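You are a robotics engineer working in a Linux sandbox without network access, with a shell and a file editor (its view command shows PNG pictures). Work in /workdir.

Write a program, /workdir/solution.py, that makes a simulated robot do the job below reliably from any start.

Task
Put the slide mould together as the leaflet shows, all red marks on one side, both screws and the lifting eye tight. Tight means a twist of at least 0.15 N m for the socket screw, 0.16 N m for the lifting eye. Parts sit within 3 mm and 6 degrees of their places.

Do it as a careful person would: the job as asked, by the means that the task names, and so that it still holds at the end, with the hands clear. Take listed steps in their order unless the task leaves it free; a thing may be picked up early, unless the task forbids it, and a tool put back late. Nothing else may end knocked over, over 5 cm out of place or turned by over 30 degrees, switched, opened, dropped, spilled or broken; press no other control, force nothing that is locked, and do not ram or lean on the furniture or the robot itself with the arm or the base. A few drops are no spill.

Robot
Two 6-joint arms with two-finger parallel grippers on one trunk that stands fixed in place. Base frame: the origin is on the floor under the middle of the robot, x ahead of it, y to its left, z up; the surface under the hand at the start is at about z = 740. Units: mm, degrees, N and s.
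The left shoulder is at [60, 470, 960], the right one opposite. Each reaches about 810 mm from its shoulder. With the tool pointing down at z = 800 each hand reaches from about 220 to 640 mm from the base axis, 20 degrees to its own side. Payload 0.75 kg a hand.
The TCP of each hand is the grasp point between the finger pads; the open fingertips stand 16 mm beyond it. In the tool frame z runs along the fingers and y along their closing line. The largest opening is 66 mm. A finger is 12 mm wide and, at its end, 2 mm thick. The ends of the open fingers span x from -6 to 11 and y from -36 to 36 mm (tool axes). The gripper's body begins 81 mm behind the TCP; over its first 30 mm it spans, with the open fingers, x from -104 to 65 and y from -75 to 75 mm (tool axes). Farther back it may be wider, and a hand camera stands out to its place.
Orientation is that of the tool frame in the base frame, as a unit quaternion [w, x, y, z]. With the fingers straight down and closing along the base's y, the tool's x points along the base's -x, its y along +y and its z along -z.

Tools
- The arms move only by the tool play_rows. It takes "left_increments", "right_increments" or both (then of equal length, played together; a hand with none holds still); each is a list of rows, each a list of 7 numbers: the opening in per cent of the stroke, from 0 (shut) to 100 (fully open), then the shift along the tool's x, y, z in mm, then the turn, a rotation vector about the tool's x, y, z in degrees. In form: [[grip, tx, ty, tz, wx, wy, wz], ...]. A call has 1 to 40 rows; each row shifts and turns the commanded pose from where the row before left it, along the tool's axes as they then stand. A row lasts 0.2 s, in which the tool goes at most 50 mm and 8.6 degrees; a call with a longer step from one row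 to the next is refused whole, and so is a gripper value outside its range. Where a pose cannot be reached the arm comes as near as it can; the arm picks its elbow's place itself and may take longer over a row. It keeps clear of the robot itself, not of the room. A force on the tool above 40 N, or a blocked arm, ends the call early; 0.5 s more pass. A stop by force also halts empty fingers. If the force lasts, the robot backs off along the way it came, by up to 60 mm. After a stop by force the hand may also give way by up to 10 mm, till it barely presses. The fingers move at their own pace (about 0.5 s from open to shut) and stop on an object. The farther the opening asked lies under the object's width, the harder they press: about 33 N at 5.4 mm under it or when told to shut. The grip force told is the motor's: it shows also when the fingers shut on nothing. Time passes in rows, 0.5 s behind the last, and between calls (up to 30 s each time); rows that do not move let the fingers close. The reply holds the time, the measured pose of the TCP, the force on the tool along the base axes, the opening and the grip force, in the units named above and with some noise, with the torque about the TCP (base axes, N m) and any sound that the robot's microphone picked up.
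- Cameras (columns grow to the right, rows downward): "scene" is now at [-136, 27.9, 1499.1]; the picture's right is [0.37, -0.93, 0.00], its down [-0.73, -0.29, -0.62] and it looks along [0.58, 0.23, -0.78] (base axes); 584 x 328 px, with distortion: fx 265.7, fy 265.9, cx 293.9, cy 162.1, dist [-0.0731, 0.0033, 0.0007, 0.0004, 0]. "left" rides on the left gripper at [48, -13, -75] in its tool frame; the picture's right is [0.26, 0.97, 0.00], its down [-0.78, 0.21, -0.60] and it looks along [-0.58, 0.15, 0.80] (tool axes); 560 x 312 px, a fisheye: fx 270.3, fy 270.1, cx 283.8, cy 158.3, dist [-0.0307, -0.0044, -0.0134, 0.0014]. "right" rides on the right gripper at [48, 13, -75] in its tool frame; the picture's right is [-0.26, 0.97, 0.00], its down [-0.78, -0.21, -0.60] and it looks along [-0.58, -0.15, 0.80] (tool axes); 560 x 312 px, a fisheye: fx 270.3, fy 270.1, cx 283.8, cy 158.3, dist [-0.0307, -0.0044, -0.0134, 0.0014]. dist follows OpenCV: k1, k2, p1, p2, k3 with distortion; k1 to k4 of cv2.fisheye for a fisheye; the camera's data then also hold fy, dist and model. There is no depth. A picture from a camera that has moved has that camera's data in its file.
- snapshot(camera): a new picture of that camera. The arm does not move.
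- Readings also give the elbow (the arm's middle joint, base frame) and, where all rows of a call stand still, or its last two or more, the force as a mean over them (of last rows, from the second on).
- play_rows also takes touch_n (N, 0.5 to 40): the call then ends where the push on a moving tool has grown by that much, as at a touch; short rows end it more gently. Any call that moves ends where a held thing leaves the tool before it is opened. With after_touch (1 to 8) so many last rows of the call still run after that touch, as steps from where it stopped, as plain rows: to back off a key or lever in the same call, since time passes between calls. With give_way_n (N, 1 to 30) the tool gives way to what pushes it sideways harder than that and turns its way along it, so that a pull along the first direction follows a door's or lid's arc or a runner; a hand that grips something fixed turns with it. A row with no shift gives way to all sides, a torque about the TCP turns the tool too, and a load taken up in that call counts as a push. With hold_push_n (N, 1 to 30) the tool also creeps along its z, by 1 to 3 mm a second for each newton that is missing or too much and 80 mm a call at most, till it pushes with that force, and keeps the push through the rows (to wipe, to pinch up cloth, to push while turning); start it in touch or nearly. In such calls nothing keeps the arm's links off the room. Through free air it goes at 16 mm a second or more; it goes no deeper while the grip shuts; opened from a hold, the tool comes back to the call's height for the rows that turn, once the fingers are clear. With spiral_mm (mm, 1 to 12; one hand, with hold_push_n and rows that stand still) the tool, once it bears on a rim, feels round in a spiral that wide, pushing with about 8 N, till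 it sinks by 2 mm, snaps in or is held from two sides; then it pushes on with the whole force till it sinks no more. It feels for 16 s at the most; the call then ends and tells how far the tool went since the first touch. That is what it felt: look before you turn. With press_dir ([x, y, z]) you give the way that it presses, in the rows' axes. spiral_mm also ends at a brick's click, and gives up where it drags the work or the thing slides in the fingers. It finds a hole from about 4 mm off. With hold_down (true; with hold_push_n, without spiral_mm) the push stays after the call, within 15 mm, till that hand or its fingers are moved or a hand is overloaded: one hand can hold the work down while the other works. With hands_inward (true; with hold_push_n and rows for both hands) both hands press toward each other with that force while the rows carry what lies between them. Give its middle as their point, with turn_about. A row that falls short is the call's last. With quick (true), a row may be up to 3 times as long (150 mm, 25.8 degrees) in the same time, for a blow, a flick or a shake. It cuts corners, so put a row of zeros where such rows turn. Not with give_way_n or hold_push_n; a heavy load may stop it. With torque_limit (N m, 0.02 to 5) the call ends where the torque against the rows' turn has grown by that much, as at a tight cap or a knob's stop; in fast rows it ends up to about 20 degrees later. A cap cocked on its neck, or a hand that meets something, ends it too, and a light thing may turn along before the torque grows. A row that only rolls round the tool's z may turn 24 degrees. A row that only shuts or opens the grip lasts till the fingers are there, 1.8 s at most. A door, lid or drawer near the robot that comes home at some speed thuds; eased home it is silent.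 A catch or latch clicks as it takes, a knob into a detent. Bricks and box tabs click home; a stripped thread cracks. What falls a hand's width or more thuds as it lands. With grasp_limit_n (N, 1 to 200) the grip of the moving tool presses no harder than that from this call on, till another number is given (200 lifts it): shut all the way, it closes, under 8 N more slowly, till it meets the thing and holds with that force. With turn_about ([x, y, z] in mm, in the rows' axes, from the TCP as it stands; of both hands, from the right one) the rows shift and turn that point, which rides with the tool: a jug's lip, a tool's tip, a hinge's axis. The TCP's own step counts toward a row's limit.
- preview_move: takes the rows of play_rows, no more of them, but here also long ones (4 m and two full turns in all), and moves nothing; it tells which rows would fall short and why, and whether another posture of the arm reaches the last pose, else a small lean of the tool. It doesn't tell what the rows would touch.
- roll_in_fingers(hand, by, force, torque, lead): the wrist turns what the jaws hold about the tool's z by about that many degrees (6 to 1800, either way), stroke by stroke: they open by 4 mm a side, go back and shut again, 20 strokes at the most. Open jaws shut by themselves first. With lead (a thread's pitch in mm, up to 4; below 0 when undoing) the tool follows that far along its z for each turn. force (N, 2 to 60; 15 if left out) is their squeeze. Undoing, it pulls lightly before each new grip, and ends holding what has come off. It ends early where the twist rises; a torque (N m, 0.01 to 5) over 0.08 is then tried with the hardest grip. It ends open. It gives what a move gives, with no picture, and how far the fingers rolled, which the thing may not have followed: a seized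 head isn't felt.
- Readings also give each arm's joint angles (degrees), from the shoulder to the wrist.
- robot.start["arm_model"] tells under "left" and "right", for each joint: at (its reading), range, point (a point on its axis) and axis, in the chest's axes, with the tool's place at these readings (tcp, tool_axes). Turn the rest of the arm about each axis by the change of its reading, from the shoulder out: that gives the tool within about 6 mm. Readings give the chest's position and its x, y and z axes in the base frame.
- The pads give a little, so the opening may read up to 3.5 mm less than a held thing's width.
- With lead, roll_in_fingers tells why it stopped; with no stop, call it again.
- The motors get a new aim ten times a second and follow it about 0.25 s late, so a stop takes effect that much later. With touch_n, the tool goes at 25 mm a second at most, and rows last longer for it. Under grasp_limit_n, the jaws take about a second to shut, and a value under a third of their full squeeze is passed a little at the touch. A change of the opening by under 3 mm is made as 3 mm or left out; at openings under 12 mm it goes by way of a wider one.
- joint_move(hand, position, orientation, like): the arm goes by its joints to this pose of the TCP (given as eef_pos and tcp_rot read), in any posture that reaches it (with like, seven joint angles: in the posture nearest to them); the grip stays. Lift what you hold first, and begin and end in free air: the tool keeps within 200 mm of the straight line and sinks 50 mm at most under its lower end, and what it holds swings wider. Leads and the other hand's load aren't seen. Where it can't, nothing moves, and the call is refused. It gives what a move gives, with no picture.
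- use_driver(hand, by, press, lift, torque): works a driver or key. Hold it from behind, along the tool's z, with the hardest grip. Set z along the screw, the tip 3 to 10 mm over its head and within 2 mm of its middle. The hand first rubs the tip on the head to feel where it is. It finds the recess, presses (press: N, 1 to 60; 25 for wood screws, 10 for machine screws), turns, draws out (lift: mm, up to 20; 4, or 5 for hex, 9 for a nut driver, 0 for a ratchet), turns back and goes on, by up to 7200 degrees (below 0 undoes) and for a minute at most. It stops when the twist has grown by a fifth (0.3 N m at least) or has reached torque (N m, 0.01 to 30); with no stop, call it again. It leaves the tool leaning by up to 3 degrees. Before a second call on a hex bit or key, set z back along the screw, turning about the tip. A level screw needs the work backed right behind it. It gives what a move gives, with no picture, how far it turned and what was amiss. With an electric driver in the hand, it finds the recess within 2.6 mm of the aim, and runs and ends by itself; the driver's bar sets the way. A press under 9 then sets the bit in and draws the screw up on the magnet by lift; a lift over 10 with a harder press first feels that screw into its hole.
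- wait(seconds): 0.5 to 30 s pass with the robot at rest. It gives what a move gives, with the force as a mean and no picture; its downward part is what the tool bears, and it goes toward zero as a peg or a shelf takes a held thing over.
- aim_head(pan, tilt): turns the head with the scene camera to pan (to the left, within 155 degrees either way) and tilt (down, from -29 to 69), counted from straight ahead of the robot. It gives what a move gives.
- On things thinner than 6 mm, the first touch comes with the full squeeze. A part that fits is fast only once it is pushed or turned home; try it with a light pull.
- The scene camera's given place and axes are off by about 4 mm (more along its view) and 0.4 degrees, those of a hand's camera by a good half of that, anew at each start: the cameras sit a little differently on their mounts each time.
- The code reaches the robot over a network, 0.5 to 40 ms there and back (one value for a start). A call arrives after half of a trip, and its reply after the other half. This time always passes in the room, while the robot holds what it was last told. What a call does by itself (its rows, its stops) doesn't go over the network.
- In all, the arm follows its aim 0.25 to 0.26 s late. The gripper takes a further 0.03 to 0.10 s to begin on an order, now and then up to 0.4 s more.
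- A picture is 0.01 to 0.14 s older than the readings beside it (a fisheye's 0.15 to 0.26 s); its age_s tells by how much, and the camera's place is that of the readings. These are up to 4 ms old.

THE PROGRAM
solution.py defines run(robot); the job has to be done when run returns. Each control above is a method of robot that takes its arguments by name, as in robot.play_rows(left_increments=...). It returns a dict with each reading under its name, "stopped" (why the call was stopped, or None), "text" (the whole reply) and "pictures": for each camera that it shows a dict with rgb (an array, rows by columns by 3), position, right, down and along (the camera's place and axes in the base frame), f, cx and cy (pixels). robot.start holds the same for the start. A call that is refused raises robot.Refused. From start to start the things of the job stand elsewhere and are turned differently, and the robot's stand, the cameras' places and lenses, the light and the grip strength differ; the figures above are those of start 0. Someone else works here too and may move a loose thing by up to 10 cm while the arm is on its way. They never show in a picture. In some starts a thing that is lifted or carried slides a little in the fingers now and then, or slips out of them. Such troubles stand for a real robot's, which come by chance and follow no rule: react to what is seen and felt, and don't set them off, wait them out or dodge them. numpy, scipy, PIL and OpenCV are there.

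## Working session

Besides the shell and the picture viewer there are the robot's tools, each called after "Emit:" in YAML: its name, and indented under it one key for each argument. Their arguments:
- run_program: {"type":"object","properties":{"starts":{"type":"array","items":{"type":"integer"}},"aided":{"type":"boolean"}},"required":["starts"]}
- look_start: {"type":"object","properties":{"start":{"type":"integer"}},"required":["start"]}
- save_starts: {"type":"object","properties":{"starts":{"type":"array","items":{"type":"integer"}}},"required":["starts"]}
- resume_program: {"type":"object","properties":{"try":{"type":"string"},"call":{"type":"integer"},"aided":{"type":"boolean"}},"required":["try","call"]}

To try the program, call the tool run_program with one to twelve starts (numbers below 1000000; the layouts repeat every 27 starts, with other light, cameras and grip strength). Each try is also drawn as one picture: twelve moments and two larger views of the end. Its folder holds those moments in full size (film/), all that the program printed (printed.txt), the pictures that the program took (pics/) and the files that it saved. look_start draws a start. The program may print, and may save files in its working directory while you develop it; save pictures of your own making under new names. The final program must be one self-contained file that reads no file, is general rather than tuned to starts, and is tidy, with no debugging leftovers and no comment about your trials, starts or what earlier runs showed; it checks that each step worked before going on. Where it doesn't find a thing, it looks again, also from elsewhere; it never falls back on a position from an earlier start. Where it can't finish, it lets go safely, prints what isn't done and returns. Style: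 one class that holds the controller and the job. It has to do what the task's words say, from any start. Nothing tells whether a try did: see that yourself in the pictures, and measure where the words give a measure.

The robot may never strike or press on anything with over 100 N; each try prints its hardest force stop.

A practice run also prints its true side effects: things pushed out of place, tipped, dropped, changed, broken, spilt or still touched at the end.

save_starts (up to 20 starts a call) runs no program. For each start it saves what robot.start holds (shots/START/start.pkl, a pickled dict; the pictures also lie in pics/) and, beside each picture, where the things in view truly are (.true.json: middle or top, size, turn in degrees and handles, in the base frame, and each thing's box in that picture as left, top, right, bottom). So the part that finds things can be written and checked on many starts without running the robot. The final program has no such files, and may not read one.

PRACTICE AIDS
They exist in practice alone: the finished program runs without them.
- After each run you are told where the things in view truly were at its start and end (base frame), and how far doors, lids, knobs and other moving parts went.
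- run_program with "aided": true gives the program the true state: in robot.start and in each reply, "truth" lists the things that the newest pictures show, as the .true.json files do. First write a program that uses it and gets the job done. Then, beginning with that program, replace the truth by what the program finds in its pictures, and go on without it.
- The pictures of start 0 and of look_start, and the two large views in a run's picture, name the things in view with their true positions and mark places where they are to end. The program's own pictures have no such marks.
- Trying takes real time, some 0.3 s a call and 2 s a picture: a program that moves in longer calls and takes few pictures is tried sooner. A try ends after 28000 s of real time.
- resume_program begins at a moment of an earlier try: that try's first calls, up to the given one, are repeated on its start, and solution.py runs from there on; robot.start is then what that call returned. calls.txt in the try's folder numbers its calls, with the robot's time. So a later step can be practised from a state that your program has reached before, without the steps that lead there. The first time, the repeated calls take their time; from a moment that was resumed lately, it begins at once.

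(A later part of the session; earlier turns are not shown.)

```bash
cd /workdir; wc src/*.py; head -c 29000 src/f_job.py
```

```text
   199    875   6910 src/a_geom.py
   165   1061   8109 src/b_shapes.py
   257   1885  14012 src/c_vision.py
   212   1409  10868 src/d_arm.py
   515   3897  28820 src/e_plan.py
  1048   6514  56487 src/f_job.py
  2396  15641 125206 total
# ---------------------------------------------------------------- the job

TABLE_AREA = (170, 760, -440, 660)
NUDGE = 125.0
TRIES = 14
RISKY = 45.0
OUT_OF_REACH = 'out of reach'
PITCH = 1.25
TWIST = 0.24
SLIPS = ([(0, 0, 0, 0, 4), (0, 0, 0, 0, 9), (7, 0, 0, 0, 6), (-7, 0, 0, 0, 6), (0, 0, 0, -5, 4), (0, 0, 0, 5, 4),
          (0, 5, 0, 0, 6), (0, -5, 0, 0, 6), (0, 0, 0, -10, 4), (0, 0, 0, 11, 4), (0, 0, 7, 0, 5), (0, 0, -7, 0, 5)]
         + [(pitch, 0, 0, 0, 6) for pitch in (15, -15, 26, -26)])
WASHER_SLIPS = [(0, 0, aside, 0, 2) for aside in (0, 2.5, -2.5, 5, -5, 7.5, -7.5)]
PECKS = [(0, 0, False)] * 2 + [(1.4, 0, False), (-1.4, 0, False), (0, 1.4, False), (0, -1.4, False)] + [(0, 0, True)] * 3
RUB = [(-2, -1.5), (-5, -3), (-5, -1), (-5, 1), (-5, 3), (-2, 3), (2, 3), (5, 3), (5, 1), (5, -1), (5, -3), (2, -1.5), (0, 0)]
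SURVEY = {'left': [('base', 0, 0), ('base', 0, -70), ('base', 0, 70), ('top plate', 0, 0), ('cavity plate', -15, 0),
                   ('top plate', 15, 60)],
          'right': [('rack', 0, 0), ('rack', 0, 70), ('rack', -15, -70), ('core', -10, 0), ('base', 20, 0),
                    ('base', 20, 60)]}


def new_thing(name, on=None, place=None):
    """It stands at place on another thing, or on the table; pose is None while it is held or lost.

    A lost part was last at the point last, and may have dropped into one of its homes."""
    return Record(name=name, kind=KINDS[name], shape=SHAPES[name], pose=None, on=on, place=place, seat=None, last=None,
                  homes=[], tried=[], turned=0.0, stuck=False, done=False)


def square(point, half):
    return point[0] - half, point[0] + half, point[1] - half, point[1] + half


def coloured(view, kind, pose):
    """Tells whether a picture lacks grey where a yellow or red part would be."""
    grey = sample(view, view.colours['grey'], carry(pose, kind.marks[0][0][2])[None]).mean()
    return kind.colour not in ('yellow', 'red') or grey < 0.6


def middle_of(thing, pose=None):
    return carry(thing.pose if pose is None else pose, thing.kind.middle)


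class MouldJob:
    """Works the robot's arms and cameras, and puts the slide mould together with them."""

    def __init__(self, robot):
        self.robot, self.now = robot, robot.start
        self.arms = [new_arm('left', 1), new_arm('right', -1)]
        self.things = [new_thing(name) for name in ('base', 'top plate', 'cavity plate', 'core', 'rack', 'insert', 'bush', 'eye')]
        self.base, self.rack = self.thing('base'), self.thing('rack')
        self.things += [new_thing(name, self.rack, frame(place)) for name, place in RACKED]
        self.wall = np.zeros((len(MAP_X), len(MAP_Y)))
        self.offside = self.clutter = self.wall > 0
        self.scene, self.calibrated = None, False

    # ------------------------------------------------------------ readings and moves

    def call(self, tool, **options):
        reply = getattr(self.robot, tool)(**options)
        if 'time_s' in reply:
            self.now = reply
        self.record(tool, options, reply)  #D
        return reply

    def reading(self, arm, name):
        return self.now[f'{arm.name}_{name}']

    def told_pose(self, arm):
        return pose_of(self.reading(arm, 'eef_pos'), self.reading(arm, 'tcp_rot'))

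    def joints(self, arm):
        """The joint angles as read; the tool's pose tells them more finely than their own readings."""
        joints, spare = solve(arm.told, self.told_pose(arm))
        return joints if spare > 0.5 else np.delete(self.reading(arm, 'joint angles'), 2)

    def tool(self, arm):
        """Where the tool truly is."""
        return pose_at(arm, self.joints(arm) + arm.zeros)

    def sync(self, arm):
        """Sets the command, which is no longer known after a stop, to a pose at which the arm stays where it is."""
        joints = self.joints(arm)
        aim = joints - (lag_terms(arm, joints, np.zeros(6)) * arm.lag).sum(1)
        pose = pose_at(arm.told, aim)
        try:
            self.call('joint_move', hand=arm.name, position=pose[:3, 3].tolist(), like=np.insert(aim, 2, 0).tolist(),
                      orientation=np.roll(Rotation.from_matrix(pose[:3, :3]).as_quat(), 1).tolist())
        except self.robot.Refused:
            self.log('  sync refused')  #D
            aim = joints
        arm.aim = aim

    def play(self, arm, aims=(), still=0, **options):
        """Takes the command through joint angles, then holds it for some rows. Gives why it was stopped, or None."""
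        if arm.aim is None:
            self.sync(arm)
        steps = []
        poses = [pose_at(arm.told, joints) for joints in [arm.aim, *aims]]
        for start, end in zip(poses, poses[1:]):
            step = step_between(start, end)
            count = int(max(np.linalg.norm(step[:3]) / 48, np.linalg.norm(step[3:]) / 8.4)) + 1
            stages = [between(start, end, index / count) for index in range(count + 1)]
            steps += [step_between(a, b).tolist() for a, b in zip(stages, stages[1:])]
        rows = [[100 * arm.opening / STROKE, *step] for step in steps + [[0] * 6] * still]
        for first in range(0, len(rows), 40):
            reply = self.call('play_rows', **{f'{arm.name}_increments': rows[first:first + 40]}, **options)
            stop = reply['stopped'] or (OUT_OF_REACH if OUT_OF_REACH in reply['text'] else None)
            if stop or 'spiral_mm' in options:
                for other in self.arms:
                    other.aim = None
                self.sync(arm)
                if arm.part and 'left the tool' in str(stop):
                    self.miss(arm)
                return stop
        arm.aim = [arm.aim, *aims][-1]
        return None

    def glide(self, arm, path, free=True, **options):
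        """Takes the arm through true joint angles, ahead of its lag. In free air it learns that lag, and must get there."""
        if arm.aim is None:
            self.sync(arm)
        here, goal = self.joints(arm), pose_at(arm, path[-1])
        if arm.load and arm.load.mass > 0.5:
            eased = spare_shoulder(arm, here + arm.zeros, path)
            gaps = [clearance(arm, self.room(), np.array([pose_at(arm, joints) for joints in way]), bulk(arm)) for way in (path, eased)]
            if free and (gaps[1] < np.minimum(0, gaps[0] - 6)).any():
                raise RuntimeError(f'the {arm.part.name} is too heavy to be carried there')
            path = eased
        lag, run, aims = here - arm.aim, np.zeros(6), []
        for joints in path - arm.zeros:
            change = joints - here
            run = np.where(change * run >= 0, run + change, change)
            expected = (lag_terms(arm, joints, np.sign(change)) * arm.lag).sum(1)
            lag = lag + (expected - lag) * (1 - np.exp(-np.abs(change) / 0.2))
            aims.append(joints - lag)
            here = joints
        arm.parked = False
        stop = self.play(arm, aims, **options)
        self.note_lag(arm, here, run, free and not stop)  #D
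        if free and stop and (stop != OUT_OF_REACH or np.linalg.norm((self.tool(arm) - goal)[:3, 3]) > 12):
            raise RuntimeError(f'the {arm.name} arm did not get there: {stop}')
        if free and not stop:
            learn_lag(arm, here, run, self.joints(arm) - arm.aim)
        return stop

    def sink(self, arm, level, lag):
        """Goes on straight down to a level, with the lag that the joints have had on the way down so far."""
        start = self.tool(arm)
        self.play(arm, joint_path(arm, straight(arm, start, raised(start, level - start[2, 3]), 3)) - arm.zeros - lag)

    def line(self, arm, pose, step=15, **options):
        return self.glide(arm, joint_path(arm, straight(arm, self.tool(arm), pose, step)), **options)

    def rise(self, arm, height):
        """Goes straight up, slowly at first."""
        start = self.tool(arm)
        self.line(arm, raised(start, 10), 4, free=False)
        self.line(arm, raised(start, height), 8)

    def travel(self, arm, pose):
        """Takes the tool to a pose, over all that stands in its way, with the other arm parked."""
        for other in self.arms:
            if other is not arm:
                self.park(other)
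        self.glide(arm, way_to(arm, self.room(), self.tool(arm), pose))

    def park(self, arm):
        if not arm.parked:
            self.glide(arm, way_to(arm, self.room(), self.tool(arm), arm.park))
            arm.parked = True

    def grip(self, arm, opening):
        """Moves the fingers, and gives the opening that they come to."""
        arm.opening = opening
        for _ in range(3):
            if not self.play(arm, still=3):
                break
        return self.reading(arm, 'opening')

    def seek(self, arm, force):
        """Feels for a hole in a spiral, pressing straight down."""
        down = -self.told_pose(arm)[2, :3]
        self.play(arm, still=10, hold_push_n=force, spiral_mm=4, press_dir=down.tolist())

    # ------------------------------------------------------------ what stands where

    def thing(self, name):
        return next(thing for thing in self.things if thing.name == name)

    def riders(self, thing):
        return [other for other in self.things if other.on is thing]

    def standing(self, but=None):
        """The things whose places are known, leaving out one and what it carries."""
        return [thing for thing in self.things
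                if thing.pose is not None and (but is None or (thing is not but and thing.on is not but))]

    def room(self, but=None):
        return new_room(self.standing(but), self.wall, self.clutter)

    def settle(self, thing, pose):
        """Notes where a thing is, and with it all that it carries. None: its place isn't known."""
        if pose is not None and thing.kind.large and thing.on is None:
            pose = flat(*pose[:2, 3], TABLE, yaw_of(pose))
        thing.pose = pose
        for rider in self.riders(thing):
            rider.pose = None if pose is None else pose @ rider.place

    def lodge(self, part, home):
        """Notes that a part stands at a place on another thing."""
        part.on, part.place, part.seat = home.on, home.place, home.seat
        self.settle(part, home.on.pose @ home.place)

    def uproot(self, thing):
        """Notes that a thing is no longer where it was."""
        thing.last = thing.pose[:3, 3]
        thing.homes = [Record(on=thing.on, place=thing.place, seat=thing.seat)] if thing.on else []
        thing.on = thing.seat = None
        self.settle(thing, None)

    def miss(self, arm):
        """Notes that the held part has gone."""
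        part, arm.part, arm.load = arm.part, None, None
        part.last = carry(self.tool(arm), arm.hold[:3, 3])
        raise RuntimeError(f'the {part.name} slipped out of the fingers')

    # ------------------------------------------------------------ looking

    def look(self, arm):
        """A picture from a hand's camera. The first ones tell, by the fingers, how the camera is mounted."""
        self.call('wait', seconds=0.5)
        view = new_view(self.call('snapshot', camera=arm.name)['pictures'][arm.name])
        arm.opening_read = self.reading(arm, 'opening')
        if len(arm.mounts) < 6 and not arm.part:
            told = view.pose = inverse(self.told_pose(arm)) @ view.pose
            fingers = new_body(finger_shape(arm.opening_read), np.eye(4))
            found = fit(view, [fingers], told, (2, 2, 3.5, 0.25, 0.25, 0.25), 6)
            arm.mounts.append((found.score, step_between(found.pose, told)))
            best = max(score for score, _ in arm.mounts)
            arm.mount = moved(told, np.median([step for score, step in arm.mounts if score > best - 0.08], 0))
            self.log('mount', arm.name, found.score, arm.mounts[-1][1])  #D
        arm.view = view
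        self.note_view(arm, view)  #D
        return aimed(arm, self.tool(arm), arm.opening_read)

    def look_at(self, arms, tools_of, bodies):
        """Looks at some bodies from the first safe pose, among those offered for each arm, that shows them well."""
        room, offers = self.room(), []
        for arm in arms:
            points = bulk(arm)
            for rank, tool in enumerate(tools_of(arm)):
                tool = within_reach(arm, tool)
                cost = posture_costs(arm, tool)
                if np.isfinite(cost) and clearance(arm, room, tool[None], points)[0] > (8 if self.calibrated else 40):
                    view = aimed(arm, tool, max(arm.opening, arm.opening_read if arm.part else 0))
                    others = self.near(bodies[0].pose[:3, 3]) + [body for body in bodies if not hasattr(body, 'kind')]
                    shown = sum(len(visible(view, body, others)) for body in bodies)
                    offers.append((shown, rank + 0.3 * cost + arm.parked, arm, tool))
        if not offers:
            raise RuntimeError('there is no place from which to look')
        most = max(offer[0] for offer in offers)
        _, _, arm, tool = min((offer for offer in offers if offer[0] >= 0.7 * most), key=lambda offer: offer[1])
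        self.travel(arm, tool)
        return self.look(arm)

    def look_over(self, arms, body, point, distance, rolls=(0, 80, -80)):
        """Looks at a body from well above it."""
        return self.look_at(arms, lambda arm: viewpoints(arm, point, distance, (0, -20, 20, 40, 55), rolls), [body])

    def near(self, point, but=None):
        return [thing for thing in self.standing(but)
                if np.linalg.norm(thing.pose[:2, 3] - point[:2]) < (300 if thing.kind.large else 150)]

    def measure(self, view, thing, pose, doubt, spread=None):
        """Fits a thing, with all that it carries, to a picture, starting from a pose."""
        kind, lying = thing.kind, spread is None and not thing.kind.large
        if lying:
            grazing = ramp(angle_between(view.pose[:3, 3] - pose[:3, 3], Z), 50, 70)
            spread = (5, 5, 2 * grazing, 0, 0, 0 if kind.round and abs(pose[2, 2]) > 0.9 else 10)
        elif spread is None and not view.fisheye:
            spread = (5, 5, 0 if self.calibrated else 5, 0, 0, 4)
        elif spread is None:
            spread = (5, 5, 1.5, 0.3, 0.3, 3) if self.calibrated else (12, 12, 12, 4, 4, 4)
        tinted = thing.name == 'eye' and pose[2, 2] < 0.7
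        bodies = [new_body(SHAPES['grey of the eye'] if tinted else kind.shape, pose)]
        bodies += [new_body(rider.shape, pose @ rider.place) for rider in self.riders(thing)]
        origin = frame(middle_of(thing, pose))
        found = fit(view, bodies, origin, spread, doubt, self.near(origin[:3, 3], thing), tinted)
        found.pose = found.pose @ inverse(origin) @ pose
        if lying:
            found.pose[2, 3] = pose[2, 3]
        return found

    def marks(self, thing, rest):
        """The colours by which a thing shows: on the rack, those of its parts; on the base, those of its highest plate."""
        riders = self.riders(thing)
        plates = [rider for rider in riders if rider.name.endswith('plate')]
        if plates:
            plate = max(plates, key=lambda rider: rider.place[2, 3])
            return [(colour, weight, points if colour == 'any' else carry(plate.place, points))
                    for colour, weight, points in plate.kind.marks[0]]
        marks = list(thing.kind.marks[rest])
        for rider in riders if thing is self.rack else []:
            for colour, weight, points in rider.kind.marks[0]:
                points = carry(rider.place, points)
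                share = {'pin': 0.05, 'washer': 0.1, 'screw': 0.2}.get(rider.name, 0.25)
                marks.append((colour, weight * share, points[points[:, 2] > 22][:10]))
        return [mark for mark in marks if len(mark[2])]

    def grounds(self, thing, area):
        """The level places within an area on which a thing may lie: the table and, for a small part, the large things."""
        grounds = [new_ground(area, self.standing(thing), blind=lambda places: self.wall[cells_of(places)] > 25,
                              allowed=lambda places: thing.kind.large | (places[..., 0] < 270) | ~self.offside[cells_of(places)])]
        large = [other for other in self.standing(thing) if other.kind.deck and not thing.kind.large]
        tops = heights_of(large, self.wall)
        for other in large:
            floor, points = other.pose[2, 3] + other.kind.deck, carry(other.pose, other.kind.points)
            low, high = np.maximum(points.min(0)[:2], area[::2]), np.minimum(points.max(0)[:2], area[1::2])
            if (low < high).all():
                others = [body for body in self.standing(thing)
                          if body is not other and carry(body.pose, body.kind.crown)[2] > floor + 1]
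                grounds.append(new_ground((low[0], high[0], low[1], high[1]), others, floor, other.on or other,
                                          lambda places: np.abs(tops[cells_of(places)] - places[..., 2]) < 1))
        return grounds

    def guesses(self, view, thing, area, count=3):
        """Where, within an area, a picture may show a thing; the likeliest first."""
        kind, found = thing.kind, []
        for index, rest in enumerate(kind.rests):
            long = np.ptp(carry(rest, kind.points)[:, :2], axis=0).max() > 50
            turns = [0] if kind.round and abs(rest[2, 2]) > 0.9 else range(0, 360, 5 if long else 15)
            pitch = 3 if kind.large else 1.25 if view.fisheye else 2
            spots = [(*place, ground.on) for ground in self.grounds(thing, area)
                     for place in spot(view, self.marks(thing, index), ground, turns, pitch, count)]
            for colour, pose, on in sorted(spots, key=lambda place: -place[0])[:count]:
                found.append(self.measure(view, thing, pose @ rest, 2.5 * pitch))
                found[-1].colour, found[-1].on = colour, on
        found.sort(key=lambda guess: -guess.score - guess.colour)
        self.note_guesses(view, thing, found)  #D
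        return found

    def adopt(self, thing, guess):
        """Notes that a thing lies where a guess has it."""
        thing.on, thing.place = guess.on, guess.on and inverse(guess.on.pose) @ guess.pose
        self.settle(thing, guess.pose)

    def track(self, view, thing, widely=True):
        """Tells whether a picture shows a thing at its known place or, widely, as far off as someone may have moved it."""
        found = self.measure(view, thing, thing.pose, 5)
        found.on = None
        self.note_fit('track', view, thing, found)  #D
        if found.score < thing.kind.sure + 0.15 and widely:
            for guess in self.guesses(view, thing, square(thing.pose[:3, 3], NUDGE)):
                likely = not thing.kind.large or angle_between(guess.pose[:3, 0], thing.pose[:3, 0]) < 60
                if likely and guess.score > found.score + 0.05 and guess.colour > thing.kind.plain / 2:
                    found = guess
        if found.score > thing.kind.sure:
            self.adopt(thing, found)
        return found.score > thing.kind.sure

    def keep_up_with(self, view, arm, thing):
        """Tracks a thing in a close picture, and else in one from farther off. Tells whether the close one did."""
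        if self.track(view, thing):
            return True
        if not self.track(self.look_over([arm], thing, middle_of(thing), 300), thing):
            self.uproot(thing)
            raise RuntimeError(f'the {thing.name} is not where it was')
        return False

    def sight(self, view, part):
        """Tells whether a picture shows a part on the thing that carries it, and notes just where."""
        found = self.measure(view, part, part.pose, 3, (2, 2, 0, 0, 0, 0 if part.kind.round else 6))
        self.note_fit('sight', view, part, found)  #D
        if found.score > 0.35:
            part.pose, part.place = found.pose, inverse(part.on.pose) @ found.pose
        return found.score > 0.35

    def inspect(self, part, felt=False):
        """Looks how a part lies at its noted place on the base or the rack; tells whether it is there.

        A washer may not show on the bright plate. felt says that it was between the fingers till they opened there."""
        kind, carrier, seat = part.kind, part.on, part.seat
        nominal = seat.place @ flat(0, 0, 0, yaw_of(part.place) * seat.spins) if seat else part.place
        spread = (0.7, 0.7, 4, 0, 0, 0) if kind.round else (2, 2, 4, 2, 2, 2) if kind.large else (0.7, 0.7, 4, 1, 1, 15)
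        starts = [frame(height * Z) for height in (np.arange(-seat.thread, seat.entry + 5, 4.5) if seat else [0, 4])]
        starts += [frame((4 * way, 0, 3.3), turn(-2.2 * way * Y)) for way in (-1, 1) if kind.large]
        point = carry(part.pose, kind.crown)

        def offers(arm, again):
            tool = self.tool(arm)
            close = [moved(tool, (*back, 0, 0, 0)) for back in ((0, 0, 0), (0, 0, -30), (40, 0, -40), (90, 0, -60))]
            far = viewpoints(arm, point, 240 if kind.large else 180, (0, -20, 20, 40), (80, -80) if again else (0, 80, -80))
            return far if again or np.linalg.norm(tool[:3, 3] - point) > 130 else close + far

        for again in (False, True):
            view = self.look_at(self.arms, lambda arm: offers(arm, again), [part])
            part.on = None
            under = self.measure(view, carrier, carrier.pose, 3)
            part.on = carrier
            self.note_fit('under', view, carrier, under)  #D
            pose = (under.pose if under.score > 0.45 else carrier.pose) @ nominal
            if seat and part.name == 'washer':
                over, hidden = washer_over(view, pose)
                fits = [self.measure(view, part, over, 0.8, (0.3, 0.3, 0, 0, 0, 0))]
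                felt = felt or hidden > 0.25
                self.log('  washer', step_between(pose, over)[:2], hidden)  #D
            else:
                fits = [self.measure(view, part, pose @ start, 2.5, spread) for start in starts]
            found = max(fits, key=lambda found: found.score - 0.003 * abs((found.pose - pose @ inverse(nominal) @ part.place)[2, 3]))
            self.note_fit('seated', view, part, found)  #D
            self.log('  lies', step_between(pose, found.pose), coloured(view, kind, found.pose))  #D
            if felt or found.score > kind.sure - 0.05 and coloured(view, kind, found.pose) and (found.pose - pose)[2, 3] > -9:
                part.place = nominal @ inverse(pose) @ found.pose
                self.settle(carrier, pose @ inverse(nominal))
                return True
        return False

    def weigh_up(self, view, arm):
        """Tells whether a picture shows how the part lies in the fingers: as gripped, unless it has clearly slid since."""
        part, pivot, tool = arm.part, frame(arm.grasp.middle), view.pose @ inverse(arm.mount)
        others = [new_body(thing.shape, inverse(tool) @ thing.pose) for thing in self.near(tool[:3, 3])]
        bare = Record(**{**vars(view), 'pose': arm.mount, 'screens': view.screens[:1]})
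        best = None
        for pitch, roll, aside, up, doubt in WASHER_SLIPS if part.name == 'washer' else SLIPS:
            start = pivot @ frame(axes=turn((roll, pitch, 0))) @ inverse(pivot) @ arm.gripped @ frame((aside, 0, up))
            origin = start if part.name == 'washer' else pivot
            found = fit(bare, [new_body(part.shape, start)], origin, part.kind.slack, doubt, others)
            against_gravity = up > 0 and not arm.bumped
            if best is None or found.score > best.score + 0.04 + 0.06 * (part.name == 'eye') + 0.08 * against_gravity:
                best = Record(score=found.score, pose=found.pose @ inverse(origin) @ start, seen=found.seen, slid=bool(best))
            if best.score > (0.88 if part.name == 'washer' or arm.bumped else 0.7):
                break
        self.note_hold(bare, arm, best)  #D
        seen = best.score > (0.62 if part.name == 'washer' else part.kind.sure) and sum(best.seen) >= 8
        if seen:
            arm.hold = best.pose
            if best.slid or part.kind.large:
                arm.gripped = best.pose
        view.screens[1:] = [new_body(part.shape, inverse(arm.mount) @ arm.hold)]
        return seen

    # ------------------------------------------------------------ getting to know the place

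    def survey(self):
        """Finds the large things, and what else is in the way, in a picture from the head."""
        for arm in self.arms:
            self.park(arm)
        view = self.scene = new_view(self.call('snapshot', camera='scene')['pictures']['scene'])
        large = [thing for thing in self.things[:5] if thing.on is None]
        if self.calibrated:
            steady = [body for thing in large if thing.pose is not None for body in [thing] + self.riders(thing)]
            found = fit(view, steady, view.pose, (6, 6, 8, 0.5, 0.5, 0.5), 12)
            view.pose = view.pose @ inverse(found.pose) @ view.pose
            self.log('scene camera', found.scores)  #D
        for thing in large:
            if thing.pose is not None and self.measure(view, thing, thing.pose, 3).score > 0.55:
                continue
            best = self.guesses(view, thing, TABLE_AREA)[0]
            if best.score > 0.45:
                self.settle(thing, best.pose)
        self.chart()

    def chart(self):
        """Notes what the head's last picture shows besides the table and the known things."""
        self.offside, self.clutter = table_map(self.scene, self.standing())
        self.wall = back_wall(self.offside)

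    def first_sight(self, view, thing):
        """Finds a large thing in a picture from a hand whose place is as yet some degrees and centimetres off."""
        best = None
        for _, pose in spot(view, self.marks(thing, 0), new_ground(square(thing.pose[:3, 3], 45)),
                            yaw_of(thing.pose) + np.arange(-9, 10, 3), 3, 2):
            ray = view.pose[:3, 3] - pose[:3, 3]
            for height in (0, -14, 14):
                found = self.measure(view, thing, shifted(pose, ray / ray[2] * height), 10)
                again = self.measure(view, thing, found.pose, 10) if found.score < 0.75 else found
                best = max([found, again] + [best] * bool(best), key=lambda guess: guess.score)
                if best.score > 0.75:
                    return best
        return best

    def calibrate_arms(self):
        """Looks at the large things from several sides with each hand, to learn where the arms truly point."""
        sightings = []
        for arm in self.arms:
            self.look(arm)
            own = []
            for name, tilt, roll in SURVEY[arm.name] + [(name, tilt - 10, roll + 35) for name, tilt, roll in SURVEY[arm.name]]:
                thing = self.thing(name)
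                if thing.pose is None or len(own) == 6:
                    continue
                tilts = tilt + np.array([0, 10, -10, 20, -20, 30, 40])
                try:
                    view = self.look_at([arm], lambda arm: viewpoints(arm, thing.pose[:3, 3], 260, tilts, [roll], 885), [thing])
                except RuntimeError:
                    continue
                found = self.first_sight(view, thing)
                self.note_fit('first', view, thing, found)  #D
                if found.score > 0.62:
                    own.append(new_sighting(arm, self.joints(arm), view, thing, found))
            if len(own) < 3:
                raise RuntimeError(f'the {arm.name} hand sees too little to find its bearings')
            sightings += own
        guesses = {thing.name: thing.pose for thing in self.standing()}
        while True:
            places, misfits = calibrate(self.arms, sightings, guesses)
            self.log('misfits', misfits)  #D
            if misfits.max() < 2.5 or len(sightings) <= 8:
                break
            sightings.pop(misfits.argmax())
        for name, pose in places.items():
            self.settle(self.thing(name), pose)
        self.calibrated = True
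        self.note_calibration()  #D

    def confirm(self, part, pose):
        """Looks closely, from two sides, at a place on the table where a part may lie; tells whether it does."""
        kind, found = part.kind, []
        for rolls in ((0, 80, -80), (-70, 70, 130, -130, 20)):
            point = middle_of(part, pose)
            try:
                view = self.look_over(self.arms, new_body(part.shape, pose), point, 250 if kind.large else 190, rolls)
            except RuntimeError:
                break
            likely = [guess for guess in self.guesses(view, part, square(point, 12 if found else 35), 4)
                      if guess.score > kind.sure + (-0.08 if found else 0.03) and guess.colour > kind.plain]
            if not likely or found and np.linalg.norm(middle_of(part, likely[0].pose) - point) > 5:
                return False
            found.append(likely[0])
            pose = likely[0].pose
        if found:
            self.adopt(part, max(found, key=lambda guess: guess.score))
        return bool(fou
```

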